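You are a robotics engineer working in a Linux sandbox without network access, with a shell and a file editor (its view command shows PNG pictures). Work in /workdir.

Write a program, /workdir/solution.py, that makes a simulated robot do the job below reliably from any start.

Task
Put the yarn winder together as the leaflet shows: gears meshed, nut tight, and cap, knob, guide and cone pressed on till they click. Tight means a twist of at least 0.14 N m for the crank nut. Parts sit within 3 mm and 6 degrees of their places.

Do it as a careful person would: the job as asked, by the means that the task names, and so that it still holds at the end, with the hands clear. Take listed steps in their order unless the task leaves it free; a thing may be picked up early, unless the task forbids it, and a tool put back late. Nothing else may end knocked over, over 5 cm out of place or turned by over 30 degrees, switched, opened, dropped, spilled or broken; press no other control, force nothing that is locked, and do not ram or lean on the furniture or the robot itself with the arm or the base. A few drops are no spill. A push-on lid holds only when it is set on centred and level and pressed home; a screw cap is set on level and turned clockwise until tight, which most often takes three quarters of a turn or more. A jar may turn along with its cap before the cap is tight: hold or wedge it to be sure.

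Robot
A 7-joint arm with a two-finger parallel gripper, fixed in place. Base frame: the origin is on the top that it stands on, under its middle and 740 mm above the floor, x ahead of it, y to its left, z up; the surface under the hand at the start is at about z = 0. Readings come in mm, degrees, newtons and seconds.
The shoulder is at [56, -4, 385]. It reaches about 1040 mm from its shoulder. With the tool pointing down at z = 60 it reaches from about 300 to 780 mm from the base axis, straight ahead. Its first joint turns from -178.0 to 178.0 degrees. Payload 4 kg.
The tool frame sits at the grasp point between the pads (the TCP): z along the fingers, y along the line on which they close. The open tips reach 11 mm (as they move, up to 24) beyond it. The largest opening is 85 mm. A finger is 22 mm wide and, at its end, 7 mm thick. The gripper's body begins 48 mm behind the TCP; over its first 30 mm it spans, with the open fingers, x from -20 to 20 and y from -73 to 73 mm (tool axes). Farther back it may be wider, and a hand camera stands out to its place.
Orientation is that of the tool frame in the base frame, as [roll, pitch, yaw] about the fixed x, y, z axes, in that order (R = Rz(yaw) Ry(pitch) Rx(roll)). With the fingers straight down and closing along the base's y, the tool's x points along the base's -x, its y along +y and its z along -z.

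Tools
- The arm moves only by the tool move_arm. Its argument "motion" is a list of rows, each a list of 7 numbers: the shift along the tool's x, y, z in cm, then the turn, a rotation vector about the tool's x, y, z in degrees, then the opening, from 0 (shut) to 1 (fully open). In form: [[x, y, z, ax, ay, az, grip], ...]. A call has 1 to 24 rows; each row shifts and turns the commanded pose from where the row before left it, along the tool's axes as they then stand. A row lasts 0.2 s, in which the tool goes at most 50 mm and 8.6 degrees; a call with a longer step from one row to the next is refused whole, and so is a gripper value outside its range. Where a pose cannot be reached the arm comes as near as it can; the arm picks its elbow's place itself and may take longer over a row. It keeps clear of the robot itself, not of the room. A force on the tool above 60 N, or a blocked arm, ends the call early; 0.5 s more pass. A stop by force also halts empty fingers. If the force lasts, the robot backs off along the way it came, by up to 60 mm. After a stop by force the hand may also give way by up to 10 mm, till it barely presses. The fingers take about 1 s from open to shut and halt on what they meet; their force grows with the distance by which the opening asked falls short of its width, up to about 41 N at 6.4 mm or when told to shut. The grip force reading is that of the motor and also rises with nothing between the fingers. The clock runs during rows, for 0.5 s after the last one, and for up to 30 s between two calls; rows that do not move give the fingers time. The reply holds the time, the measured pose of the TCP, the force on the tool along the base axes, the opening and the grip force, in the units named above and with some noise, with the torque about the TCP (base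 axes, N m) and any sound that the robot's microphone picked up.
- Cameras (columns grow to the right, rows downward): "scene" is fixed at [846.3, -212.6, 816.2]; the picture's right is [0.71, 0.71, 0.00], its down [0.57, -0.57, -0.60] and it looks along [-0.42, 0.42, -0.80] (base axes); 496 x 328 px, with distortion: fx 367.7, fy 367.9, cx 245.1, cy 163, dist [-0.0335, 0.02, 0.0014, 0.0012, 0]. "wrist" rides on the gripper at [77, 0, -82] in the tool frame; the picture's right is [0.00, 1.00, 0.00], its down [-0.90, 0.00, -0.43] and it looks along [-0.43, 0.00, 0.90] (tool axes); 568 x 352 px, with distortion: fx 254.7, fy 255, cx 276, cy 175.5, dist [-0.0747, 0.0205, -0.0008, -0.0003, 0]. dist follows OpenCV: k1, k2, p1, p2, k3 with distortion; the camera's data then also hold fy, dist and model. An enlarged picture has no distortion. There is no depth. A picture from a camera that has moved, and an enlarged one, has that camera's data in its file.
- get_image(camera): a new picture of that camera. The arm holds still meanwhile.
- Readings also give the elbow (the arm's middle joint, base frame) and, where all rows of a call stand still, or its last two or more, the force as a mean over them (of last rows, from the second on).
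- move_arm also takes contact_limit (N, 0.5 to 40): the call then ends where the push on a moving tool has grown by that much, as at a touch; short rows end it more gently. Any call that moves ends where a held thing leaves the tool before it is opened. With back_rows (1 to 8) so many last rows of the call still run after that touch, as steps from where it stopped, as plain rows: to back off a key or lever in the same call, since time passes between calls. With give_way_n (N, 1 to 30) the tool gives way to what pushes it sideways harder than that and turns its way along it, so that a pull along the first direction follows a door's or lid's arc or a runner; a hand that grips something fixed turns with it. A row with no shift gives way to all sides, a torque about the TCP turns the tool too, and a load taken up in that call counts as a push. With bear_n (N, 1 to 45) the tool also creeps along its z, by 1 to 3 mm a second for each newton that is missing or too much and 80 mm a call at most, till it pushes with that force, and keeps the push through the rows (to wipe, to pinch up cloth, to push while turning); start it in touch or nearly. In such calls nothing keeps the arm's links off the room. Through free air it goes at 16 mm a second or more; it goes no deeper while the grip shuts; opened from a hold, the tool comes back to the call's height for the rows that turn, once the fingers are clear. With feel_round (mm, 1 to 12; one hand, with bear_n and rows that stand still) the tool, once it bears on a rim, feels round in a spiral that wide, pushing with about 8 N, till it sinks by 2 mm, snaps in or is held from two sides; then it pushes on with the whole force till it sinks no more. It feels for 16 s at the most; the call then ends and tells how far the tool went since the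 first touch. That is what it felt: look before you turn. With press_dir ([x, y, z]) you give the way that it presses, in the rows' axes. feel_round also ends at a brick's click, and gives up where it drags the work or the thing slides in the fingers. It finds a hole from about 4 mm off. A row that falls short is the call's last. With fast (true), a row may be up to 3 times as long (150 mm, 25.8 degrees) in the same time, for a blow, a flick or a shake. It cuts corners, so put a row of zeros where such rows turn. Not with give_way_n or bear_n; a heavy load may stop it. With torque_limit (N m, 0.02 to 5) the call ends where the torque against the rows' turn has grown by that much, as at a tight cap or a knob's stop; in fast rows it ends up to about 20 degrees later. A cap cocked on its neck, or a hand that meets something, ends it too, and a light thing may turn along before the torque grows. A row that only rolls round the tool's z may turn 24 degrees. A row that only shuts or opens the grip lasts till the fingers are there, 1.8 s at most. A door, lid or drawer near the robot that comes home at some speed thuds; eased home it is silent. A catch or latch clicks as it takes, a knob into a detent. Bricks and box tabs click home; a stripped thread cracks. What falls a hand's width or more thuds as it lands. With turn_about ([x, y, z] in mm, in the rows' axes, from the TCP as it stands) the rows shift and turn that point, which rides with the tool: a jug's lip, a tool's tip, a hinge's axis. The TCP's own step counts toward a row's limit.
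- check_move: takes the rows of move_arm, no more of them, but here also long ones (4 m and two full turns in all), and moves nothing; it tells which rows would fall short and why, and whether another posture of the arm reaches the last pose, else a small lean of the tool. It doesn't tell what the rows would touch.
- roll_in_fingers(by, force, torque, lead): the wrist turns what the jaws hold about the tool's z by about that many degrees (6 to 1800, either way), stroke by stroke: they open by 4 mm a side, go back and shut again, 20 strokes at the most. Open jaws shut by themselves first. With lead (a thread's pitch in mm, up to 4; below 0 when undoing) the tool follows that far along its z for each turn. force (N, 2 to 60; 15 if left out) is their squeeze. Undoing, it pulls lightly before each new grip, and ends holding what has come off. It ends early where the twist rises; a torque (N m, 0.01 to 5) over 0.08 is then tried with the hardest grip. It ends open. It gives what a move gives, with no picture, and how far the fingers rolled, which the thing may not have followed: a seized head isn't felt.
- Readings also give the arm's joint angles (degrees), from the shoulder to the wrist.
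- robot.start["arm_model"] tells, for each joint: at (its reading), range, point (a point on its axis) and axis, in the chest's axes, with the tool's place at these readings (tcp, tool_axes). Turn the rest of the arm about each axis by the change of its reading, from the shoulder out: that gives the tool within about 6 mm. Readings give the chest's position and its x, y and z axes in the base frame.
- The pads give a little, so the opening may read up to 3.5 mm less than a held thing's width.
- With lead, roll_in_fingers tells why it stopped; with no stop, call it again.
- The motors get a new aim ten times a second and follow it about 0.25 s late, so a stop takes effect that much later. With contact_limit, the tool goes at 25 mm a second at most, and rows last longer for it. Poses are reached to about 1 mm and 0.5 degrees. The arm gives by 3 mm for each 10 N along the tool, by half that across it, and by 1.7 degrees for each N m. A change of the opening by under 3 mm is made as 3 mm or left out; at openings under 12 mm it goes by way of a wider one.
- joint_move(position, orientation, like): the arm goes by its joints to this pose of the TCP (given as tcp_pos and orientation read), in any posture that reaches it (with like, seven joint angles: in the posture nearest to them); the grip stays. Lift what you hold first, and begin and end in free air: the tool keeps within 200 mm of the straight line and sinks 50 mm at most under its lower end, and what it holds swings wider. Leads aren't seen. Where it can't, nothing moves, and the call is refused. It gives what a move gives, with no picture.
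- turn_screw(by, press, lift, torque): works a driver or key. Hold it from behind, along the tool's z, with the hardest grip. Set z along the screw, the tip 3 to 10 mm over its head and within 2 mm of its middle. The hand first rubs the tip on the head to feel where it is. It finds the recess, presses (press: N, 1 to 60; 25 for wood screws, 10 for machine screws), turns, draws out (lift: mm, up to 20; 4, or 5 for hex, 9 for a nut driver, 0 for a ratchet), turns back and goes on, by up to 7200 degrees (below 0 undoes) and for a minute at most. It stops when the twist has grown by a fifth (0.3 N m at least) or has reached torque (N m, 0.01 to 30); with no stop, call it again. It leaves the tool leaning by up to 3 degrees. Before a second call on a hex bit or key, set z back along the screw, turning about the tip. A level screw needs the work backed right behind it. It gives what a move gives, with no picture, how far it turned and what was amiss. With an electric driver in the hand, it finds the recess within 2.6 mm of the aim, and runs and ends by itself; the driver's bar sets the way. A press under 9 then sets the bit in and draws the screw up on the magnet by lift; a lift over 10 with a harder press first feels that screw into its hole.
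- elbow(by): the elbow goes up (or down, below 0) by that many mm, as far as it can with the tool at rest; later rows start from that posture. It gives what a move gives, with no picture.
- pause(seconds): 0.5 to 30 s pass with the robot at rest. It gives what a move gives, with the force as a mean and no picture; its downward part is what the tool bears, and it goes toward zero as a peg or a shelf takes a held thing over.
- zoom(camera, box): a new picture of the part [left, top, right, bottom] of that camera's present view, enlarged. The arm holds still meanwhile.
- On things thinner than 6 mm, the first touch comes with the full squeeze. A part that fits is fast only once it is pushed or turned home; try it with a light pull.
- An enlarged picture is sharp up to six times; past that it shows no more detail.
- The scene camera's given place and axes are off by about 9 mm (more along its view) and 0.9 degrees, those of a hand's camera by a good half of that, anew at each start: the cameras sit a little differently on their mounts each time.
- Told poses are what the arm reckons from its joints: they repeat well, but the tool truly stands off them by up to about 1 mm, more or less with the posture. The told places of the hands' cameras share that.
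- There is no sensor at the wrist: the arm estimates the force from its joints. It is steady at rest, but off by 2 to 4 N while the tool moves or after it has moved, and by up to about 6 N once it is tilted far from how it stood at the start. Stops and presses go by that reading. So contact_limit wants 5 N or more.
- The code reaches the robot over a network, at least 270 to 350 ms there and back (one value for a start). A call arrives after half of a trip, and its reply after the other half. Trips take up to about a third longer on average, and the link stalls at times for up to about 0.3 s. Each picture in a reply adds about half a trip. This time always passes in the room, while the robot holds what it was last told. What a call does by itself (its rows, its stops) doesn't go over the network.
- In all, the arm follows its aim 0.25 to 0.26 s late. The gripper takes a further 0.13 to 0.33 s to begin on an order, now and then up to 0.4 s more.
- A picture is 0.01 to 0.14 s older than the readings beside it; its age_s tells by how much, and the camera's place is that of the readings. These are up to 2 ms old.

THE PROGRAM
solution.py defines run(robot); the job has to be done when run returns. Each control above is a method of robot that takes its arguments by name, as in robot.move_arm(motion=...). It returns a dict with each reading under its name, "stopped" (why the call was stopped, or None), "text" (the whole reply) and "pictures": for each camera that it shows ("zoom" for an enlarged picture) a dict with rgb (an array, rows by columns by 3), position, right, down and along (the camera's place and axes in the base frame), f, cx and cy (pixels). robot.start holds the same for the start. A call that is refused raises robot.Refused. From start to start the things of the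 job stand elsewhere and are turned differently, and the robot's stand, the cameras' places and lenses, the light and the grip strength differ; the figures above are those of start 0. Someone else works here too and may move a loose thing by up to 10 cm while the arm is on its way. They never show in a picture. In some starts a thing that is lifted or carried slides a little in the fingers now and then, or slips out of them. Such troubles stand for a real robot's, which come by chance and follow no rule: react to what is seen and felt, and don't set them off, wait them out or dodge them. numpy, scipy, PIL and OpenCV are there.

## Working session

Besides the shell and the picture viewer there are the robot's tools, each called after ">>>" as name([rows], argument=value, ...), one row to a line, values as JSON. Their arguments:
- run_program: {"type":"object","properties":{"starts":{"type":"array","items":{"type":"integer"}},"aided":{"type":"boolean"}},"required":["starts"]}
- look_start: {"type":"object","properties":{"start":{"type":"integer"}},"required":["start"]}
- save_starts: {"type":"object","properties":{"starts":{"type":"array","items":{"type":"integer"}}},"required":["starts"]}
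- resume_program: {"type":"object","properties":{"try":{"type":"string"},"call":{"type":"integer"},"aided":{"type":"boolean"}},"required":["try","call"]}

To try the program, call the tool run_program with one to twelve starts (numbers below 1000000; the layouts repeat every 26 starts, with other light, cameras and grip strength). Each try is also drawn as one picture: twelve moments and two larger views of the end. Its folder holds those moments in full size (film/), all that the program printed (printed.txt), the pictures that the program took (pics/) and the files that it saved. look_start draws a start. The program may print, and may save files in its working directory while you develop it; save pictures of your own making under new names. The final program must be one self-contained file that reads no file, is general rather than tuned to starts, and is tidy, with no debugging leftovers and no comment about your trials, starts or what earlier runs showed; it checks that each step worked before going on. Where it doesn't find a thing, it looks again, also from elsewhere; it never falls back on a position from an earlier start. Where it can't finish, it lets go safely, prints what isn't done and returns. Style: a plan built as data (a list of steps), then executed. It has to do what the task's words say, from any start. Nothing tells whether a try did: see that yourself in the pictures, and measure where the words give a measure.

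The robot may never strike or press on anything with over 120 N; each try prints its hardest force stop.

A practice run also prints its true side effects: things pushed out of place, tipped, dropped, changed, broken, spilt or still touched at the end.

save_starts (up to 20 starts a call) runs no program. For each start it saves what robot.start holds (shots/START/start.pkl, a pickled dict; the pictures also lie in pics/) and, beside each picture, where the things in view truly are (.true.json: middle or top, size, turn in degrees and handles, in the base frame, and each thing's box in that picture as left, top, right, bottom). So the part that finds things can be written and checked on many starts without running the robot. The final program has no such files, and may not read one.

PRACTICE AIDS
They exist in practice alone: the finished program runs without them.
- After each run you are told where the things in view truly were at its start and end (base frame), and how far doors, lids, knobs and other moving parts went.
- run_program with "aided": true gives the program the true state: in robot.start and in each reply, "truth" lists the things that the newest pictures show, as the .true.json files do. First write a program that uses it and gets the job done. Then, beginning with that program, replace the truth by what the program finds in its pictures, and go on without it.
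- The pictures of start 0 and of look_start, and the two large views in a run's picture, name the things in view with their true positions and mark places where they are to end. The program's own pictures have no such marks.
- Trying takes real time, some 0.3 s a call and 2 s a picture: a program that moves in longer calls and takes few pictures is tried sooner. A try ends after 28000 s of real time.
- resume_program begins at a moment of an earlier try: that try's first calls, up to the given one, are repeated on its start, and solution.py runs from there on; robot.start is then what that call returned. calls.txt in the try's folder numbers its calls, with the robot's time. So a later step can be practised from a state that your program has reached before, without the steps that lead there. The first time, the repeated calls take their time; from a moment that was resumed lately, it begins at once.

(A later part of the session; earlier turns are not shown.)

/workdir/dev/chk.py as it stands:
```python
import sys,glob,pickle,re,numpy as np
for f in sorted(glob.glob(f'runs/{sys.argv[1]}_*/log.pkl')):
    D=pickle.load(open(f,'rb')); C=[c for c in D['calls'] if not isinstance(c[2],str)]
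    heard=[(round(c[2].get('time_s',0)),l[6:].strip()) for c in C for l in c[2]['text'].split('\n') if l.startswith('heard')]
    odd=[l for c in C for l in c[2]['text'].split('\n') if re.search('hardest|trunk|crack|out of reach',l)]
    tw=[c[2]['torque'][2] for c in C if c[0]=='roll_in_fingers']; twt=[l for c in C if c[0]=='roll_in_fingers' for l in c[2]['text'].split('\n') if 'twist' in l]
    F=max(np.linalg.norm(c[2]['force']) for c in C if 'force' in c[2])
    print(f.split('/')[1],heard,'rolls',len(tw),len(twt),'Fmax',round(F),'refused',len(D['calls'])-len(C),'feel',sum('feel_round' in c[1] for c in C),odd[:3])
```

>>> run_program(starts=[164,165,166,168,169,170,172,173,174,175,176,178], aided=true)

```text
start 164: the program ran to its end; ended at 840 s after 316 calls; force stops 0; side effects: none; picture: runs/033_start164/film.png
truly, at the start (base frame, mm): small gear middle [50.0, 366.0, 27.0], turned 60.0 degrees; idler gear middle [323.0, 391.0, 12.0], turned -165.0 degrees; crank gear middle [341.0, 180.0, 13.0], turned -115.0 degrees; crank nut middle [630.0, 189.0, 8.0], turned -4.0 degrees; axle cap middle [461.0, 199.0, 8.0], turned 122.0 degrees; crank knob middle [797.0, 136.0, 9.0], turned 87.0 degrees; yarn guide middle [711.0, 326.0, 69.0], turned -18.0 degrees; winding cone middle [509.0, 307.0, 40.0], turned -55.0 degrees; leaflet middle [347.0, 557.0, 133.0], turned 3.0 degrees
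truly, at the end (base frame, mm): small gear middle [330.0, 295.0, 45.0], turned 27.0 degrees; idler gear middle [375.0, 295.0, 30.0], turned -175.0 degrees; crank gear middle [443.0, 295.0, 31.0], turned -41.0 degrees; crank nut middle [443.0, 295.0, 50.0], turned -4.0 degrees; axle cap middle [376.0, 295.0, 51.0], turned 136.0 degrees; crank knob middle [464.0, 277.0, 48.0], turned -42.0 degrees; yarn guide middle [255.0, 295.0, 82.0], turned -1.0 degrees; winding cone middle [332.0, 299.0, 114.0], turned -109.0 degrees; leaflet middle [347.0, 557.0, 133.0], turned 3.0 degrees; peg block middle [663.0, 341.0, 17.0], turned -18.0 degrees
[262] mesh the crank gear: the crank gear slipped out of the fingers
END 840

start 165: the program ran to its end; ended at 857 s after 318 calls; force stops 0; side effects: none; picture: runs/033_start165/film.png
truly, at the start (base frame, mm): small gear middle [486.0, 392.0, 27.0], turned 96.0 degrees; idler gear middle [266.0, 420.0, 12.0], turned -121.0 degrees; crank gear middle [387.0, 46.0, 13.0], turned -154.0 degrees; crank nut middle [568.0, 431.0, 8.0], turned 87.0 degrees; axle cap middle [725.0, 269.0, 8.0], turned -106.0 degrees; crank knob middle [689.0, 390.0, 9.0], turned -38.0 degrees; yarn guide middle [887.0, 357.0, 69.0], turned -3.0 degrees; winding cone middle [662.0, 202.0, 38.0], turned -55.0 degrees
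truly, at the end (base frame, mm): small gear middle [530.0, 295.0, 45.0], turned 77.0 degrees; idler gear middle [575.0, 294.0, 30.0], turned -141.0 degrees; crank gear middle [643.0, 295.0, 31.0], turned -42.0 degrees; crank nut middle [643.0, 295.0, 50.0], turned 72.0 degrees; axle cap middle [576.0, 295.0, 51.0], turned -91.0 degrees; crank knob middle [664.0, 276.0, 48.0], turned -90.0 degrees; yarn guide middle [455.0, 295.0, 82.0], turned 2.0 degrees; winding cone middle [531.0, 299.0, 114.0], turned -93.0 degrees; leaflet middle [570.0, 573.0, 133.0], turned 0.0 degrees; peg block middle [838.0, 360.0, 17.0], turned -3.0 degrees
END 857

start 166: the program ran to its end; ended at 802 s after 288 calls; force stops 0; side effects: none; picture: runs/033_start166/film.png
truly, at the start (base frame, mm): small gear middle [341.0, 127.0, 27.0], turned 86.0 degrees; idler gear middle [211.0, 330.0, 12.0], turned 127.0 degrees; crank gear middle [431.0, 142.0, 13.0], turned 20.0 degrees; crank nut middle [615.0, 128.0, 8.0], turned -161.0 degrees; axle cap middle [402.0, 412.0, 8.0], turned -130.0 degrees; crank knob middle [732.0, 111.0, 9.0], turned -58.0 degrees; yarn guide middle [716.0, 374.0, 69.0], turned -6.0 degrees; winding cone middle [609.0, 199.0, 38.0], turned 97.0 degrees; peg block middle [667.0, 379.0, 17.0], turned -6.0 degrees
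truly, at the end (base frame, mm): small gear middle [380.0, 295.0, 45.0], turned 120.0 degrees; idler gear middle [425.0, 295.0, 30.0], turned 76.0 degrees; crank gear middle [493.0, 295.0, 31.0], turned -33.0 degrees; crank nut middle [493.0, 295.0, 50.0], turned -145.0 degrees; axle cap middle [426.0, 295.0, 51.0], turned -133.0 degrees; crank knob middle [517.0, 279.0, 48.0], turned -95.0 degrees; yarn guide middle [305.0, 295.0, 82.0], turned -3.0 degrees; winding cone middle [379.0, 299.0, 114.0], turned -73.0 degrees; leaflet middle [413.0, 570.0, 133.0], turned 0.0 degrees; peg block middle [667.0, 379.0, 17.0], turned -6.0 degrees
[114] put on the small gear: the small gear is not where it was seen
END 802

start 168: the program ran to its end; ended at 854 s after 313 calls; force stops 0; side effects: none; picture: runs/033_start168/film.png
truly, at the start (base frame, mm): small gear middle [200.0, 221.0, 27.0], turned 152.0 degrees; idler gear middle [295.0, 400.0, 12.0], turned -98.0 degrees; crank gear middle [505.0, 123.0, 13.0], turned 86.0 degrees; crank nut middle [581.0, 341.0, 8.0], turned -68.0 degrees; axle cap middle [757.0, 117.0, 8.0], turned 133.0 degrees; crank knob middle [823.0, 165.0, 9.0], turned -131.0 degrees; yarn guide middle [851.0, 306.0, 69.0], turned -2.0 degrees; winding cone middle [689.0, 107.0, 39.0], turned -178.0 degrees
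truly, at the end (base frame, mm): small gear middle [530.0, 245.0, 45.0], turned 112.0 degrees; idler gear middle [575.0, 245.0, 30.0], turned -78.0 degrees; crank gear middle [643.0, 245.0, 31.0], turned -51.0 degrees; crank nut middle [643.0, 245.0, 50.0], turned -83.0 degrees; axle cap middle [575.0, 245.0, 51.0], turned 148.0 degrees; crank knob middle [661.0, 223.0, 48.0], turned -171.0 degrees; yarn guide middle [455.0, 245.0, 82.0], turned -2.0 degrees; winding cone middle [528.0, 248.0, 114.0], turned -58.0 degrees; leaflet middle [568.0, 491.0, 133.0], turned -3.0 degrees; peg block middle [801.0, 308.0, 17.0], turned -2.0 degrees
[649] press on the knob: the crank knob does not click
END 854

start 169: the program ran to its end; ended at 794 s after 305 calls; force stops 0; side effects: none; picture: runs/033_start169/film.png
truly, at the start (base frame, mm): small gear middle [349.0, -122.0, 27.0], turned 26.0 degrees; idler gear middle [300.0, -29.0, 12.0], turned -2.0 degrees; crank gear middle [415.0, 56.0, 13.0], turned 169.0 degrees; crank nut middle [650.0, -392.0, 8.0], turned 176.0 degrees; axle cap middle [619.0, -311.0, 8.0], turned 65.0 degrees; crank knob middle [691.0, -160.0, 9.0], turned -114.0 degrees; yarn guide middle [810.0, -348.0, 69.0], turned -47.0 degrees; winding cone middle [473.0, -124.0, 37.0], turned -165.0 degrees
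truly, at the end (base frame, mm): small gear middle [513.0, -95.0, 45.0], turned 22.0 degrees; idler gear middle [545.0, -128.0, 30.0], turned -33.0 degrees; crank gear middle [593.0, -175.0, 31.0], turned -79.0 degrees; crank nut middle [593.0, -176.0, 50.0], turned 160.0 degrees; axle cap middle [545.0, -128.0, 51.0], turned 63.0 degrees; crank knob middle [598.0, -203.0, 48.0], turned -113.0 degrees; yarn guide middle [460.0, -42.0, 82.0], turned -47.0 degrees; winding cone middle [516.0, -99.0, 114.0], turned 133.0 degrees; leaflet middle [738.0, 73.0, 133.0], turned -45.0 degrees; peg block middle [776.0, -313.0, 17.0], turned -47.0 degrees
END 794

start 170: the program ran to its end; ended at 857 s after 316 calls; force stops 0; side effects: none; picture: runs/033_start170/film.png
truly, at the start (base frame, mm): small gear middle [182.0, 364.0, 27.0], turned 27.0 degrees; idler gear middle [457.0, 174.0, 12.0], turned -73.0 degrees; crank gear middle [185.0, 223.0, 13.0], turned -151.0 degrees; crank nut middle [716.0, 142.0, 8.0], turned 123.0 degrees; axle cap middle [284.0, 171.0, 8.0], turned 102.0 degrees; crank knob middle [546.0, 197.0, 9.0], turned 25.0 degrees; yarn guide middle [788.0, 319.0, 69.0], turned 6.0 degrees; winding cone middle [548.0, 318.0, 28.0], turned -179.0 degrees
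truly, at the end (base frame, mm): small gear middle [380.0, 295.0, 45.0], turned 23.0 degrees; idler gear middle [425.0, 295.0, 30.0], turned -42.0 degrees; crank gear middle [493.0, 295.0, 31.0], turned -42.0 degrees; crank nut middle [493.0, 295.0, 50.0], turned 109.0 degrees; axle cap middle [426.0, 295.0, 51.0], turned 101.0 degrees; crank knob middle [514.0, 276.0, 48.0], turned -61.0 degrees; yarn guide middle [306.0, 294.0, 82.0], turned -172.0 degrees; winding cone middle [376.0, 292.0, 115.0], turned 34.0 degrees; leaflet middle [345.0, 552.0, 133.0], turned 1.0 degrees; peg block middle [739.0, 313.0, 17.0], turned 6.0 degrees
[257] mesh the crank gear: the fingers did not close on the crank gear
END 857

start 172: the program ran to its end; ended at 825 s after 296 calls; force stops 0; side effects: none; picture: runs/033_start172/film.png
truly, at the start (base frame, mm): small gear middle [196.0, 367.0, 27.0], turned -177.0 degrees; idler gear middle [280.0, 415.0, 12.0], turned -166.0 degrees; crank gear middle [227.0, 176.0, 13.0], turned -24.0 degrees; crank nut middle [380.0, 188.0, 8.0], turned 136.0 degrees; axle cap middle [554.0, 205.0, 8.0], turned 95.0 degrees; crank knob middle [509.0, 180.0, 9.0], turned 42.0 degrees; yarn guide middle [754.0, 352.0, 69.0], turned 0.0 degrees; winding cone middle [791.0, 95.0, 36.0], turned 90.0 degrees
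truly, at the end (base frame, mm): small gear middle [430.0, 295.0, 45.0], turned 138.0 degrees; idler gear middle [475.0, 295.0, 30.0], turned 168.0 degrees; crank gear middle [543.0, 295.0, 31.0], turned -42.0 degrees; crank nut middle [543.0, 295.0, 50.0], turned 167.0 degrees; axle cap middle [476.0, 295.0, 51.0], turned 97.0 degrees; crank knob middle [564.0, 276.0, 48.0], turned -75.0 degrees; yarn guide middle [355.0, 295.0, 82.0], turned -5.0 degrees; winding cone middle [434.0, 296.0, 114.0], turned -167.0 degrees; peg block middle [705.0, 351.0, 17.0], turned 0.0 degrees; leaflet middle [470.0, 574.0, 133.0], turned 0.0 degrees
END 825

start 173: the program ran to its end; ended at 793 s after 294 calls; force stops 0; side effects: none; picture: runs/033_start173/film.png
truly, at the start (base frame, mm): small gear middle [557.0, 43.0, 27.0], turned 92.0 degrees; idler gear middle [277.0, -85.0, 12.0], turned 78.0 degrees; crank gear middle [413.0, -164.0, 13.0], turned 33.0 degrees; crank nut middle [625.0, -82.0, 8.0], turned -32.0 degrees; axle cap middle [623.0, -305.0, 8.0], turned 102.0 degrees; crank knob middle [601.0, -147.0, 9.0], turned -51.0 degrees; yarn guide middle [766.0, -247.0, 69.0], turned -29.0 degrees; winding cone middle [467.0, -200.0, 39.0], turned 105.0 degrees; leaflet middle [667.0, 144.0, 133.0], turned -45.0 degrees; flower painting middle [191.0, 382.0, 60.0], turned -45.0 degrees
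truly, at the end (base frame, mm): small gear middle [442.0, -25.0, 45.0], turned 63.0 degrees; idler gear middle [474.0, -57.0, 30.0], turned -155.0 degrees; crank gear middle [522.0, -105.0, 31.0], turned -75.0 degrees; crank nut middle [522.0, -105.0, 50.0], turned -31.0 degrees; axle cap middle [474.0, -57.0, 51.0], turned 73.0 degrees; crank knob middle [529.0, -132.0, 48.0], turned 30.0 degrees; yarn guide middle [389.0, 29.0, 82.0], turned -43.0 degrees; winding cone middle [439.0, -28.0, 114.0], turned 46.0 degrees; leaflet middle [667.0, 144.0, 133.0], turned -45.0 degrees; peg block middle [722.0, -223.0, 17.0], turned -29.0 degrees
END 793

start 174: the program ran to its end; ended at 441 s after 196 calls; force stops 0; side effects: none; picture: runs/033_start174/film.png
truly, at the start (base frame, mm): small gear middle [228.0, 308.0, 27.0], turned 111.0 degrees; idler gear middle [464.0, 187.0, 12.0], turned 64.0 degrees; crank gear middle [353.0, 162.0, 13.0], turned 107.0 degrees; crank nut middle [681.0, 144.0, 8.0], turned -178.0 degrees; axle cap middle [589.0, 142.0, 8.0], turned -176.0 degrees; crank knob middle [514.0, 61.0, 9.0], turned -99.0 degrees; yarn guide middle [811.0, 359.0, 69.0], turned 10.0 degrees; winding cone middle [653.0, 270.0, 41.0], turned 54.0 degrees; leaflet middle [594.0, 537.0, 133.0], turned 0.0 degrees; ledge peg middle [69.0, 285.0, 25.0], turned 0.0 degrees
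truly, at the end (base frame, mm): small gear middle [480.0, 295.0, 45.0], turned -62.0 degrees; idler gear middle [464.0, 187.0, 12.0], turned 64.0 degrees; crank gear middle [353.0, 162.0, 13.0], turned 107.0 degrees; crank nut middle [681.0, 144.0, 8.0], turned -178.0 degrees; axle cap middle [589.0, 142.0, 8.0], turned -176.0 degrees; crank knob middle [514.0, 61.0, 9.0], turned -99.0 degrees; yarn guide middle [811.0, 359.0, 69.0], turned 10.0 degrees; winding cone middle [227.0, 477.0, 33.0], turned 89.0 degrees
[200] put on the small gear: the small gear slipped out of the fingers
[337] put on the small gear: the small gear is not down on its seat
[440] Traceback (most recent call last):
  File "solution.py", line 2040, in run
    try: _run(robot)
         ~~~~^^^^^^^
  File "solution.py", line 1936, in run
    if not job.attempt(step):
           ~~~~~~~~~~~^^^^^^
  File "solution.py", line 1957, in new
    r = old(self, *a, **k)
  File "solution.py", line 1957, in new
    r = old(self, *a, **k)
  File "solution.py", line 1957, in new
    r = old(self, *a, **k)
  File "solution.py", line 1886, in attempt
    step.action(self, *step.arguments)
    ~~~~~~~~~~~^^^^^^^^^^^^^^^^^^^^^^^
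  File "solution.py", line 1837, in mount
    plan = self.choose_transfer(seat)
  File "solution.py", line 1750, in choose_transfer
    hand.inspect(part)
    ~~~~~~~~~~~~^^^^^^
  File "solution.py", line 1957, in new
    r = old(self, *a, **k)
  File "solution.py", line 1529, in inspect
    self.seek(thing)
    ~~~~~~~~~^^^^^^^
  File "solution.py", line 1522, in seek
    self.world.glance()
    ~~~~~~~~~~~~~~~~~^^
  File "solution.py", line 1147, in glance
    view = self.camera.wide()
  File "solution.py", line 626, in wide
    return self.take([0, 0, *self.size])
           ~~~~~~~~~^^^^^^^^^^^^^^^^^^^^
  File "solution.py", line 1957, in new
    r = old(self, *a, **k)
  File "solution.py", line 622, in take
    reply = self.arm.call('zoom', camera='wrist', box=[int(round(c)) for c in corners])
  File "solution.py", line 1956, in new
    if before: before(self, *a, **k)
               ~~~~~~^^^^^^^^^^^^^^^
  File "solution.py", line 2009, in _guard
    if _S['t'] - _S.setdefault('t_step', 0) > 330 or _S['t'] > _LIMIT: raise RuntimeError('dev time limit')
                                                                       ^^^^^^^^^^^^^^^^^^^^^^^^^^^^^^^^^^^^
RuntimeError: dev time limit

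END 440

start 175: the program ran to its end; ended at 749 s after 280 calls; force stops 0; side effects: none; picture: runs/033_start175/film.png
truly, at the start (base frame, mm): small gear middle [353.0, 305.0, 27.0], turned -100.0 degrees; idler gear middle [154.0, 239.0, 12.0], turned -27.0 degrees; crank gear middle [435.0, 58.0, 13.0], turned -113.0 degrees; crank nut middle [590.0, 75.0, 8.0], turned -180.0 degrees; axle cap middle [575.0, 332.0, 8.0], turned -163.0 degrees; crank knob middle [484.0, 168.0, 9.0], turned 173.0 degrees; yarn guide middle [872.0, 310.0, 69.0], turned -2.0 degrees; winding cone middle [771.0, 189.0, 33.0], turned -138.0 degrees; leaflet middle [519.0, 516.0, 133.0], turned -2.0 degrees; flower painting middle [15.0, 355.0, 60.0], turned 0.0 degrees; slotted block middle [15.0, 355.0, 10.0], turned 0.0 degrees; peg stand middle [45.0, 235.0, 13.0], turned 0.0 degrees
truly, at the end (base frame, mm): small gear middle [480.0, 245.0, 45.0], turned -99.0 degrees; idler gear middle [526.0, 244.0, 30.0], turned -79.0 degrees; crank gear middle [593.0, 245.0, 31.0], turned -39.0 degrees; crank nut middle [593.0, 245.0, 50.0], turned -165.0 degrees; axle cap middle [525.0, 245.0, 51.0], turned -163.0 degrees; crank knob middle [615.0, 227.0, 48.0], turned 136.0 degrees; yarn guide middle [405.0, 245.0, 82.0], turned -45.0 degrees; winding cone middle [482.0, 249.0, 114.0], turned -120.0 degrees; leaflet middle [519.0, 516.0, 133.0], turned -2.0 degrees; peg block middle [822.0, 311.0, 17.0], turned -2.0 degrees
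END 749

start 176: the program ran to its end; ended at 866 s after 333 calls; force stops 0; side effects: none; picture: runs/033_start176/film.png
truly, at the start (base frame, mm): small gear middle [332.0, 225.0, 27.0], turned -32.0 degrees; idler gear middle [395.0, 358.0, 12.0], turned -113.0 degrees; crank gear middle [189.0, 195.0, 13.0], turned 43.0 degrees; crank nut middle [868.0, 66.0, 8.0], turned -40.0 degrees; axle cap middle [727.0, 26.0, 8.0], turned -171.0 degrees; crank knob middle [436.0, 121.0, 9.0], turned -167.0 degrees; yarn guide middle [847.0, 261.0, 69.0], turned -1.0 degrees; winding cone middle [581.0, 344.0, 38.0], turned 165.0 degrees
truly, at the end (base frame, mm): small gear middle [480.0, 245.0, 45.0], turned -24.0 degrees; idler gear middle [525.0, 245.0, 30.0], turned -126.0 degrees; crank gear middle [593.0, 245.0, 31.0], turned -41.0 degrees; crank nut middle [593.0, 245.0, 50.0], turned -44.0 degrees; axle cap middle [525.0, 245.0, 51.0], turned -109.0 degrees; crank knob middle [614.0, 227.0, 48.0], turned -56.0 degrees; yarn guide middle [405.0, 245.0, 82.0], turned -2.0 degrees; winding cone middle [481.0, 249.0, 114.0], turned -106.0 degrees; leaflet middle [520.0, 524.0, 133.0], turned 0.0 degrees; peg block middle [797.0, 262.0, 17.0], turned -2.0 degrees
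[185] put on the small gear: the small gear is not where it was seen
END 866

start 178: the program ran to its end; ended at 770 s after 281 calls; force stops 0; side effects: none; picture: runs/033_start178/film.png
truly, at the start (base frame, mm): small gear middle [449.0, 222.0, 27.0], turned -70.0 degrees; idler gear middle [164.0, 317.0, 12.0], turned 100.0 degrees; crank gear middle [294.0, 173.0, 13.0], turned -175.0 degrees; crank nut middle [375.0, 176.0, 8.0], turned 81.0 degrees; axle cap middle [667.0, 50.0, 8.0], turned -83.0 degrees; crank knob middle [424.0, 129.0, 9.0], turned -63.0 degrees; yarn guide middle [799.0, 362.0, 69.0], turned 5.0 degrees; winding cone middle [530.0, 345.0, 41.0], turned -133.0 degrees
truly, at the end (base frame, mm): small gear middle [430.0, 295.0, 45.0], turned -50.0 degrees; idler gear middle [475.0, 295.0, 30.0], turned 75.0 degrees; crank gear middle [543.0, 295.0, 31.0], turned -46.0 degrees; crank nut middle [543.0, 295.0, 50.0], turned 66.0 degrees; axle cap middle [476.0, 295.0, 51.0], turned -70.0 degrees; crank knob middle [563.0, 275.0, 48.0], turned -47.0 degrees; yarn guide middle [355.0, 295.0, 82.0], turned -7.0 degrees; winding cone middle [435.0, 296.0, 114.0], turned -164.0 degrees; leaflet middle [496.0, 551.0, 133.0], turned 0.0 degrees; peg block middle [749.0, 358.0, 17.0], turned 5.0 degrees
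END 770
```

```bash
cd /workdir && python3 dev/chk.py 033; sed -n '/===== put on the small gear/,$p' runs/033_start174/log.txt | cut -c1-230 | head -190
```

```text
033_start164 [(586, 'snap'), (692, 'snap'), (755, 'snap'), (822, 'snap')] rolls 4 2 Fmax 24 refused 0 feel 1 []
033_start165 [(603, 'snap'), (705, 'snap'), (773, 'snap'), (834, 'snap')] rolls 4 2 Fmax 23 refused 0 feel 0 []
033_start166 [(532, 'snap'), (643, 'snap'), (711, 'snap'), (784, 'snap')] rolls 4 2 Fmax 22 refused 0 feel 0 []
033_start168 [(514, 'snap'), (708, 'snap'), (761, 'snap'), (831, 'snap')] rolls 4 2 Fmax 40 refused 1 feel 1 []
033_start169 [(587, 'snap'), (642, 'snap'), (704, 'snap'), (777, 'snap')] rolls 4 2 Fmax 22 refused 0 feel 1 []
033_start170 [(590, 'snap'), (647, 'snap'), (718, 'snap'), (840, 'snap')] rolls 4 2 Fmax 18 refused 0 feel 0 []
033_start172 [(561, 'snap'), (620, 'snap'), (675, 'snap'), (804, 'snap')] rolls 4 2 Fmax 20 refused 0 feel 0 []
033_start173 [(544, 'snap'), (645, 'snap'), (712, 'snap'), (776, 'snap')] rolls 4 2 Fmax 22 refused 0 feel 0 []
033_start174 [] rolls 0 0 Fmax 7 refused 0 feel 0 []
033_start175 [(508, 'snap'), (616, 'snap'), (666, 'snap'), (733, 'snap')] rolls 4 2 Fmax 25 refused 0 feel 0 []
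033_start176 [(638, 'snap'), (736, 'snap'), (788, 'snap'), (850, 'snap')] rolls 4 2 Fmax 22 refused 0 feel 0 []
033_start178 [(564, 'snap'), (622, 'snap'), (674, 'snap'), (752, 'snap')] rolls 4 2 Fmax 19 refused 0 feel 1 []
[ 109.7 #58] ===== put on the small gear cpu 38
[ 109.7 #58] inspect winding cone
[ 109.7 #58] look for winding cone [650.6 269.   41.7] 230.0
[ 118.1 #59]     joint 0  [572.1 103.5 210.8] tilt 5 F [ 1.4  3.1 -0.2] g 0.0 [ 9 37 -1 92 -2 46  8] 
[ 124.0 #60]     joint 0  [633.4 278.7 180.8] tilt 15 F [ 1.   1.6 -0.8] g 0.0 [ 31  52  -2  70  18  52 107] 
[ 125.2 #61]     move_ 2  [633.4 278.7 181.2] tilt 15 F [ 0.9  1.6 -0.7] g 0.0  
[ 125.2 #62] recognise winding cone [650.6 269.   41.7] s=0.53 sup=87 at [651.6 269.7  43.1] tilt 109.3 err [-1.4 -0.3  2.1] ttilt 111
[ 125.2 #63] TAKE winding cone cost 135 width 35 tilts 28 17 to [176.4 478.8  45.6] hold [  7.2 -14.6  52.4]
[ 140.4 #64]     joint 0  [641.1 246.4 143. ] tilt 5 F [ 0.   0.3 -0.7] g 0.0 [21 60  1 56 -5 67 27] 
[ 145.5 #65]     joint 0  [660.8 240.5 144.3] tilt 28 F [ 0.   0.2 -0.4] g 0.0 [ 10  70   1  41 -27  82 -55] 
[ 146.6 #66]     joint 0  [661.  240.8 124.6] tilt 28 F [0.4 0.7 0.9] g 0.0 [ 10  71   1  42 -27  80 -54] 
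[ 148.3 #67]     move_ 2  [660.5 240.1 104.4] tilt 28 F [0.3 1.3 0.1] g 43.5  
[ 148.3 #68] measure winding cone s=0.47 sup=66 at [652.5 269.1  43.2] tilt 108.4 err [-0.5 -0.9  2.2] ttilt 111 moved [0.91, -0.51, 0.11] [-0.8 -0.6  0.6]
[ 150.2 #69]     move_ 2  [657.6 246.5  91.6] tilt 27 F [ 1.1  0.6 -0.7] g 43.5  
[ 152.8 #70]     move_ 9 {'contact_limit': 9} [647.8 262.2  56.3] tilt 27 F [-0.4  2.4  1.7] g 43.5  
[ 154.7 #71]     move_ 1  [648.  261.8  56.7] tilt 27 F [-0.5  2.4  1.9] g 36.4  
[ 156.1 #72]     move_ 3  [648.4 261.7  79.9] tilt 27 F [ 0.5  1.2 -1. ] g 36.4  
[ 157.7 #73]     move_ 3  [648.2 261.3 114.9] tilt 27 F [ 0.3 -0.6  0.4] g 36.4  
[ 162.0 #74]     joint 0  [510.7 199.2 159.6] tilt 0 F [-0.2  1.4 -1.4] g 36.4 [ 24  42   1  96  -1  43 -75] 
[ 164.8 #75]     joint 0  [229.9 468.9  72.4] tilt 17 F [ 0.   2.4 -0.1] g 36.0 [ 60  54   0  94 -27  38 -57] 
[ 166.2 #76]     move_ 2  [230.3 468.8  72.5] tilt 17 F [ 0.   2.4 -0.1] g 36.0  
[ 167.4 #77]     move_ 2  [230.4 468.6  63.9] tilt 17 F [ 1.3  1.6 -0.1] g 36.0  
[ 170.2 #78]     move_ 10 {'contact_limit': 6} [230.2 469.7  47.1] tilt 17 F [0.2 1.1 0.1] g 36.0  ['stopped in row 10: the force on the tool changed by as much as was asked; the commanded pose now lies on the r']
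[ 170.2 #78] let go at [176.5 479.9  44.6] in base [-348.8  183.5   44.6]
[ 171.6 #79]     move_ 3  [229.4 468.8  47.1] tilt 17 F [-0.3  0.5 -0.1] g 36.0  
[ 173.0 #80]     move_ 1  [229.4 468.8  47. ] tilt 17 F [-0.2  0.6 -0.1] g 44.4  
[ 175.2 #81]     move_ 7  [245.  462.9  99.7] tilt 17 F [0.  1.6 0.5] g 44.4  
[ 175.2 #81] inspect small gear
[ 175.2 #81] look for small gear [227.7 308.8  27. ] 230.0
[ 176.8 #82]     move_ 2  [245.3 463.2 114.7] tilt 17 F [ 0.9  2.  -0.5] g 44.4  
[ 179.0 #83]     joint 0  [247.2 308.9 166.7] tilt 15 F [ 0.4  1.2 -1.2] g 44.4 [ 48  35  -1 113 -15  44 -37] 
[ 181.0 #84]     move_ 2  [247.1 308.8 166.6] tilt 15 F [ 0.3  1.1 -1.4] g 0.0  
[ 181.0 #85] recognise small gear [227.7 308.8  27. ] s=0.57 sup=55 at [226.9 307.5  27.2] tilt 0.3 err [-1.1 -0.5  0.2] ttilt 0
[ 181.0 #86] TAKE small gear cost 4 width 19 tilts 0 0 to [479.1 295.1  18. ] hold [ 0.   0.  42.2]
[ 187.7 #87]     joint 0  [226.5 306.9  96.9] tilt 0 F [ 0.   1.2 -0.4] g 0.0 [ 60  39  -1 126   2  14  -4] 
[ 189.5 #88]     move_ 2  [226.7 306.8  97. ] tilt 0 F [ 0.   1.3 -0.4] g 28.1  
[ 189.5 #89] measure small gear s=0.63 sup=63 at [228.  307.6  27.2] tilt 0.3 err [ 0.  -0.4  0.2] ttilt 0 moved [1.13, 0.1, -0.01] [-0.1  0.3  0. ]
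[ 191.3 #90]     move_ 2  [228.  307.2  82.4] tilt 0 F [0.5 0.9 0.8] g 28.1  
[ 193.9 #91]     move_ 9 {'contact_limit': 9} [228.2 307.5  43.1] tilt 0 F [1.1 0.8 0. ] g 28.1  
[ 195.3 #92]     move_ 1  [228.1 307.4  43.2] tilt 0 F [1.1 1.  0.3] g 18.9  
[ 196.7 #93]     move_ 3  [228.2 307.5  67.2] tilt 0 F [ 0.1  2.4 -0.4] g 18.9  
[ 198.5 #94]     joint 0  [258.4 358.4  87. ] tilt 0 F [ 0.6  0.5 -1.8] g 18.9 [ 59  44  -2 114   2  22  -3] 
[ 200.3 #95]     joint 0  [373.3 342.9  98.3] tilt 0 F [-0.7  1.6  2.4] g 0.0 [ 47  46  -1 103   1  31   4] ['stopped: the held thing left the tool; the commanded pose is now the measured one']
[ 200.3 #95] PRINT put on the small gear: the small gear slipped out of the fingers
[ 200.3 #95] inspect small gear
[ 200.3 #95] look for small gear [373.3 342.9   0. ] 340
[ 204.0 #96]     joint 0  [335.5 407.7 235. ] tilt 15 F [ 1.   1.1 -0.8] g 0.0 [63 40 -2 84 15 66 49] 
[ 205.2 #97]     move_ 2  [335.8 407.6 234.9] tilt 15 F [ 1.   1.  -0.8] g 0.0  
[ 205.2 #99] recognise small gear [399.3 379.3   5. ] s=0.78 sup=68 at [395.1 394.2  13.3] tilt 108.5 err [-0.9 -0.8  0.3] ttilt 108
[ 205.2 #99] look for small gear [395.1 394.2  13.3] 230.0
[ 212.7 #100]     joint 0  [377.6 384.4 152.8] tilt 15 F [1.9 2.4 0.1] g 0.0 [ 53  38  -2 110  22  20 136] 
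[ 213.9 #101]     move_ 2  [377.5 384.3 152.8] tilt 15 F [ 1.9  2.4 -0.1] g 0.0  
[ 213.9 #102] recognise small gear [395.1 394.2  13.3] s=0.68 sup=35 at [395.1 394.   13.4] tilt 108.6 err [-0.9 -1.   0.4] ttilt 108
[ 213.9 #103] TAKE small gear cost 144 width 19 tilts 17 18 to [633.3   2.4  21.6] hold [-19.6   0.   22.7]
[ 223.1 #104]     joint 0  [366.  379.4 114. ] tilt 12 F [1.1 2.8 0.3] g 0.0 [ 48  42  -1 110 -15  17 113] 
[ 225.7 #105]     joint 0  [392.6 379.4  85.9] tilt 17 F [0.5 0.3 1. ] g 0.0 [ 42  47   0 110 -49  14  86] 
[ 227.5 #106]     move_ 2  [392.9 380.1  85.8] tilt 17 F [0.3 0.6 0.8] g 28.1  
[ 227.5 #107] measure small gear s=0.80 sup=50 at [396.2 396.4  13.4] tilt 109.0 err [0.2 1.4 0.4] ttilt 108 moved [1.12, 2.43, 0.02] [-0.5  0.1  0.5]
[ 229.4 #108]     move_ 2  [395.1 387.4  72. ] tilt 17 F [0.1 1.4 0.5] g 28.1  
[ 231.8 #109]     move_ 8 {'contact_limit': 9} [396.6 398.7  32.8] tilt 17 F [-0.7  2.6  0.6] g 28.1  
[ 233.2 #110]     move_ 1  [396.5 398.4  33.2] tilt 17 F [-0.7  2.9  1.2] g 18.9  
[ 234.6 #111]     move_ 3  [396.2 399.2  57.7] tilt 17 F [-1.2  1.4 -0.6] g 18.9  
[ 236.0 #112]     move_ 2  [396.2 398.9  62.4] tilt 17 F [-0.7  1.4 -1.4] g 18.9  
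[ 238.5 #113]     joint 0  [300.1 283.  107.7] tilt 9 F [0.1 1.  0.1] g 18.9 [ 45  38   0 128 -34   9  70] 
[ 240.7 #114]     joint 0  [492.5 229.3  79.2] tilt 14 F [0.5 2.3 0.8] g 18.9 [ 18  50  -2 102 -27  28  91] 
[ 243.0 #115]     joint 0  [631.6  29.2  56.7] tilt 18 F [1.8 2.1 1.4] g 18.9 [ -7  62   0  76 -23  48 116] 
[ 244.2 #116]     move_ 2  [632.1  29.5  57.4] tilt 18 F [1.5 2.  1.7] g 18.9  
[ 245.4 #117]     move_ 2  [632.   29.6  49.1] tilt 18 F [-0.4  2.5  1. ] g 18.9  
[ 248.1 #118]     move_ 10 {'contact_limit': 6} [632.   30.2  33.5] tilt 18 F [0.2 3.2 1. ] g 18.9  ['stopped in row 10: the force on the tool changed by as much as was asked; the commanded pose now lies on the r']
[ 248.1 #118] let go at [633.3   2.9  22.1] in base [ 110.  -291.5   22.1]
[ 249.5 #119]     move_ 3  [632.1  30.1  33.5] tilt 18 F [0.4 3.4 0.8] g 18.9  
[ 250.9 #120]     move_ 1  [632.1  30.1  33.4] tilt 18 F [0.6 3.2 0.4] g 27.5  
[ 252.9 #121]     move_ 6  [633.   13.   85.3] tilt 18 F [ 2.   1.5 -0.6] g 28.1  
[ 252.9 #121] inspect small gear
[ 252.9 #121] look for small gear [632.1  28.5  13.7] 230.0
[ 259.1 #122]     joint 0  [642.   15.1 117.3] tilt 16 F [0.6 1.5 0.8] g 28.1 [ -6  59   0  69 -18  60  23] 
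[ 264.7 #123]     joint 0  [647.8  13.7 152.6] tilt 15 F [0.  0.2 0.8] g 28.1 [ -5  58   1  62 -14  69 -69] 
[ 266.6 #124]     move_ 2  [647.9  13.7 152.7] tilt 15 F [0.  0.2 0.7] g 0.0  
[ 266.6 #125] recognise small gear [632.1  28.5  13.7] s=0.62 sup=27 at [631.4  27.   13.3] tilt 107.7 err [-0.6  1.   0.3] ttilt 108
[ 266.6 #126] TAKE small gear cost 57 width 19 tilts 36 72 to [479.1 295.1  18. ] hold [-19.2   0.   35.9]
[ 276.2 #127]     joint 0  [629.   73.4  73.9] tilt 36 F [ 0.8  1.8 -1.4] g 0.0 [24 68  0 66 36 66 47] 
[ 278.0 #128]     move_ 2  [629.1  73.4  73.9] tilt 36 F [ 0.8  1.9 -1.5] g 28.1  
[ 278.0 #129] measure small gear s=0.59 sup=56 at [631.9  27.9  13.2] tilt 106.5 err [-0.1  1.9  0.2] ttilt 108 moved [0.52, 0.92, -0.15] [ 1.2 -0.  -0.5]
[ 279.8 #130]     move_ 2  [630.8  64.6  61.4] tilt 35 F [-0.3  2.5 -1.1] g 28.1  
[ 282.2 #131]     move_ 8 {'contact_limit': 9} [631.1  41.   28.7] tilt 35 F [3.  1.2 0.1] g 28.1  
[ 283.8 #132]     move_ 1  [631.9  42.   28.4] tilt 35 F [2.9 1.6 0.4] g 18.9  
[ 285.2 #133]     move_ 3  [631.8  41.5  53.6] tilt 35 F [ 1.3  1.5 -1.3] g 18.9  
[ 289.6 #134]     joint 0  [546.3 159.   77.7] tilt 17 F [1.1 1.6 0.4] g 18.9 [18 62 -1 71  1 65 85] 
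[ 292.5 #135]     joint 0  [539.4 311.9 186.7] tilt 36 F [ 0.2 -0.1 -0.1] g 18.9 [ 14  54  -3  73 -36  67 123] 
[ 295.0 #136]     joint 0  [488.6 279.1 106. ] tilt 72 F [-1.5  0.9  2.5] g 18.9 [  0  78  -3  71 -55  86 152] 
[ 296.2 #137]     move_ 2  [488.8 279.4 100.7] tilt 72 F [-0.9  1.6  2.5] g 18.9  
[ 297.4 #138]     move_ 2  [489.3 279.3  92.9] tilt 72 F [-0.7  0.1  2.1] g 18.9  
[ 300.2 #139]     move_ 17 {'contact_limit': 8} [489.7 278.6  77.5] tilt 72 F [-0.4 -1.5  1.5] g 18.9  ['stopped in row 10: the force on the tool changed by as much as was asked; the commanded pose now lies on the r']
[ 300.2 #139] threaded 23.2 off [ 1.2 -0.5]
[ 302.4 #140]     move_ 7 {'bear_n': 6} [491.9 279.7  70.7] tilt 72 F [ 2.3 -3.2  2.3] g 18.9  
[ 305.0 #141]     move_ 8 {'contact_limit': 8} [492.1 279.6  57.8] tilt 72 F [ 2.7 -2.2  4.4] g 18.9  ['stopped in row 8: the force on the tool changed by as much as was asked; the commanded pose now lies on the ro']
[ 308.0 #142]     move_ 11 {'bear_n': 6} [487.7 277.   58. ] tilt 72 F [ 1.4 -2.7  5.8] g 18.9  
[ 309.6 #143]     move_ 3 {'contact_limit': 8} [487.7 277.   58. ] tilt 72 F [ 1.7 -2.7  3.8] g 18.9  ['stopped in row 3: the force on the tool changed by as much as was asked; the commanded pose now lies on the ro']
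[ 313.1 #144]     move_ 13 {'bear_n': 6} [493.2 280.4  58.2] tilt 72 F [ 2.8 -1.8  6.3] g 18.9  
[ 314.7 #145]     move_ 3 {'contact_limit': 8} [493.3 280.4  58. ] tilt 72 F [ 2.1 -2.5  3.7] g 18.9  ['stopped in row 3: the force on the tool changed by as much as was asked; the commanded pose now lies on the ro']
[ 318.5 #146]     move_ 15 {'bear_n': 6} [486.7 276.7  57.9] tilt 72 F [ 0.4 -3.5  6.1] g 18.9  
[ 320.1 #147]     move_ 3 {'contact_limit': 8} [486.6 276.6  57.9] tilt 72 F [ 0.5 -2.7  1.9] g 18.9  ['stopped in row 3: the force on the tool changed by as much as was asked; the commanded pose now lies on the ro']
[ 324.5 #148]     move_ 18 {'bear_n': 6} [494.2 281.1  58. ] tilt 72 F [ 1.3 -3.8  6. ] g 18.9  
[ 326.2 #149]     move_ 3 {'contact_limit': 8} [494.2 281.2  58.1] tilt 72 F [ 1.2 -3.8  3.7] g 18.9  ['stopped in row 3: the force on the tool changed by as much as was asked; the commanded pose now lies on the ro']
[ 330.8 #150]     move_ 19 {'bear_n': 6} [485.6 276.3  58. ] tilt 72 F [ 2.  -1.7  5.2] g 18.9  
[ 332.5 #151]     move_ 3 {'contact_limit': 8} [485.5 276.   57.8] tilt 73 F [1.1 0.  3.1] g 18.9  ['stopped in row 3: the force on the tool changed by as much as was asked; the commanded pose now lies on the ro']
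[ 332.5 #151] let go at [480.6 294.3  21.8] in base [-43.9  -0.8  21.8]
[ 333.9 #152]     move_ 3  [485.6 276.3  58.1] tilt 72 F [1.5 0.2 2.7] g 18.9  
[ 335.3 #153]     move_ 1  [485.5 276.3  58. ] tilt 72 F [0.5 0.4 2.4] g 27.5  
[ 337.3 #154]     move_ 6  [498.1 225.8  74.9] tilt 72 F [-0.5 -0.2  0.3] g 27.5  
[ 337.3 #155] SEEN small gear 3.3 [480.0, 295.0, 45.0]
[ 337.3 #155] PRINT put on the small gear: the small gear is not down on its seat
[ 337.3 #155] inspect small gear
[ 337.3 #155] look for small gear [480.7 294.2   0. ] 340
[ 340.1 #156]     move_ 2  [498.3 225.4 100.3] tilt 72 F [-2.1  0.2  1.4] g 27.5  
[ 345.8 #157]     joint 0  [497.2 254.  130.5] tilt 47 F [-0.4  0.1  0. ] g 28.1 [  7  66  -5  68 -32  80  66] 
[ 351.4 #158]     joint 0  [555.4 293.6 234.8] tilt 15 F [-0.3  2.1  0.4] g 27.5 [ 28  55   2  52  -8  87 -25] 
[ 353.2 #159]     move_ 2  [555.5 293.7 235.1] tilt 15 F [-0.5  2.1  0.3] g 0.0  
[ 353.2 #160] look for small gear [480.7 294.2   0. ] 340
[ 359.2 #161]     joint 0  [480.4 369.4 234.7] tilt 15 F [ 0.7  2.  -0.1] g 0.0 [46 51 -1 62 11 79 40] 
[ 360.4 #162]     move_ 2  [480.6 369.2 234.8] tilt 15 F [0.7 2.1 0. ] g 0.0  
[ 360.4 #163] look for small gear [514.1 294.9  28. ] 340
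[ 367.0 #164]     joint 0  [439.1 295.4 262.5] tilt 15 F [1.9 1.1 1.3] g 0.0 [ 45  26   1 105  16  40 124] 
[ 368.2 #165]     move_ 2  [439.2 295.4 262.4] tilt 15 F [1.9 1.2 1.4] g 0.0  
[ 368.2 #166] look for small gear [814.1 294.9  28. ] 340
[ 372.8 #167]     joint 0  [543.  267.1 208.8] tilt 18 F [0.9 2.7 0.3] g 0.0 [ 20  39  -1  92 -23  42 107] 
[ 375.7 #168]     joint 0  [734.6 148.1 209.8] tilt 45 F [-0.6  2.3  2.1] g 0.0 [ -6  53  -2  80 -62  44  90] 
[ 376.9 #169]     move_ 2  [734.3 148.6 210. ] tilt 45 F [-0.7  2.3  2. ] g 0.0  
[ 376.9 #171] recognise small gear [847.8 501.2   5. ] none
[ 376.9 #172] recognise small gear [1091.6   86.8    5. ] s=0.00 sup=-13 at [1105.1  120.4   13.3] tilt 108.0 err [ 625.1 -174.6  -31.7] ttilt 0
[ 376.9 #172] look for small gear [726.2 507.1  28. ] 340
[ 386.5 #173]     joint 0  [744.7 241.2 206.7] tilt 46 F [-0.6  0.9  0.3] g 0.0 [  2  60  -1  64 -56  55   6] 
[ 391.6 #174]     joint 0  [726.2 324.3 194.1] tilt 45 F [-0.3  0.5  0.7] g 0.0 [  9  68   0  47 -50  67 -78] 
[ 392.9 #175]     move_ 2  [726.3 324.2 194.2] tilt 45 F [-0.3  0.5  0.7] g 0.0  
[ 392.9 #176] look for small gear [514.1 594.9  28. ] 340
[ 399.1 #177]     joint 0  [668.7 396.3 201.8] tilt 45 F [-1.9  0.5  1.1] g 0.0 [ 16  70   1  40 -48  76  -5] 
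[ 403.6 #178]     joint 0  [604.4 453.1 208. ] tilt 45 F [ 0.3 -0.2  1.5] g 0.0 [ 21  73  -4  33 -41  84  66] 
[ 404.9 #179]     move_ 2  [604.5 453.1 208.2] tilt 45 F [ 0.3 -0.1  1.5] g 0.0  
[ 404.9 #180] look for small gear [301.9 507.1  28. ] 340
[ 409.8 #181]     joint 0  [489.3 355.6 253.5] tilt 0 F [1.7 3.  0.2] g 0.0 [40 41  0 75  0 64 40] 
[ 412.5 #182]     joint 0  [236.8 544.4 262.5] tilt 15 F [ 0.8  3.4 -0.5] g 0.0 [79 46 -2 65 16 75 65] 
[ 413.7 #183]     move_ 2  [237.3 544.3 262.7] tilt 15 F [ 1.   3.4 -0.5] g 0.0  
[ 413.7 #185] recognise small gear [ 67.8 374.5   5. ] s=0.28 sup=4 at [ 58.2 340.3  13.3] tilt 107.8 err [-421.8   45.3  -31.7] ttilt 0
[ 413.7 #186] recognise small gear [262.8 701.1   5. ] s=0.00 sup=-14 at [287.2 728.1  13.3] tilt 108.0 err [-192.8  433.1  -31.7] ttilt 0
[ 413.7 #186] look for small gear [214.1 294.9  28. ] 340
[ 423.9 #187]     joint 0  [253.3 358.3 262.5] tilt 15 F [1.2 1.9 0.7] g 0.0 [61 33 -1 92  0 71 -2] 
[ 425.1 #188]     move_ 2  [251.9 360.  262.5] tilt 15 F [0.1 1.5 0.8] g 0.0  
[ 425.1 #190] recognise small gear [-24.8 394.    5. ] s=0.27 sup=2 at [-27.5 386.7  13.3] tilt 107.9 err [-507.5   91.7  -31.7] ttilt 0
[ 425.1 #190] look for small gear [301.9  82.8  28. ] 340
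[ 431.0 #191]     joint 0  [375.1 239.8 248. ] tilt 23 F [2.  0.6 0.1] g 0.0 [35 38 -1 88 -2 77  5] 
[ 433.2 #192]     joint 0  [434.3  86.4 235.9] tilt 30 F [0.3 1.7 0.6] g 0.0 [10 43  1 84 -5 83 13] 
[ 434.4 #193]     move_ 2  [434.3  86.5 235.8] tilt 30 F [0.4 1.7 0.6] g 0.0  
[ 434.4 #194] look for small gear [514.1  -5.1  28. ] 340
[ 439.2 #195]     joint 0  [522.6 -12.4 273.8] tilt 0 F [0.  1.6 0.8] g 0.0 [ -2  28   0  95   0  57 -38] 
[ 440.4 #196]     move_ 2  [522.6 -12.3 273.7] tilt 0 F [0.1 1.6 0.8] g 0.0  
[ 440.4 #196] PRINT Traceback (most recent call last):
  File "solution.py", line 2040, in run
    try: _run(robot)
         ~~~~^^^^^^^
  File "solution.py", line 1936, in run
    if not job.attempt(step):
           ~~~~~~~~~~~^^^^^^
  File "solution.py", line 1957, in new
    r = old(self, *a, **k)
  File "solution.py", line 1957, in new
    r = old(self, *a, **k)
  File "solution.py", line 1957, in new
    r = old(self, *a, **k)
  File "solution.py", line 1886, in attempt
    step.action(self, *step.arguments)
    ~~~~~~~~~~~^^^^^^^^^^^^^^^^^^^^^^^
  File "solution.py", line 1837, in mount
    plan = self.choose_transfer(seat)
  File "solution.py", line 1750, in choose_transfer
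    hand.inspect(part)
    ~~~~~~~~~~~~^^^^^^
  File "solution.py", line 1957, in new
    r = old(self, *a, **k)
  File "solution.py", line 1529, in inspect
    self.seek(thing)
    ~~~~~~~~~^^^^^^^
  File "solution.py", line 1522, in seek
    self.world.glance()
    ~~~~~~~~~~~~~~~~~^^
  File "solution.py", line 1147, in glance
    view = self.camera.wide()
  File "solution.py", line 626, in wide
    return self.take([0, 0, *self.size])
           ~~~~~~~~~^^^^^^^^^^^^^^^^^^^^
  File "solution.py", line 1957, in new
```

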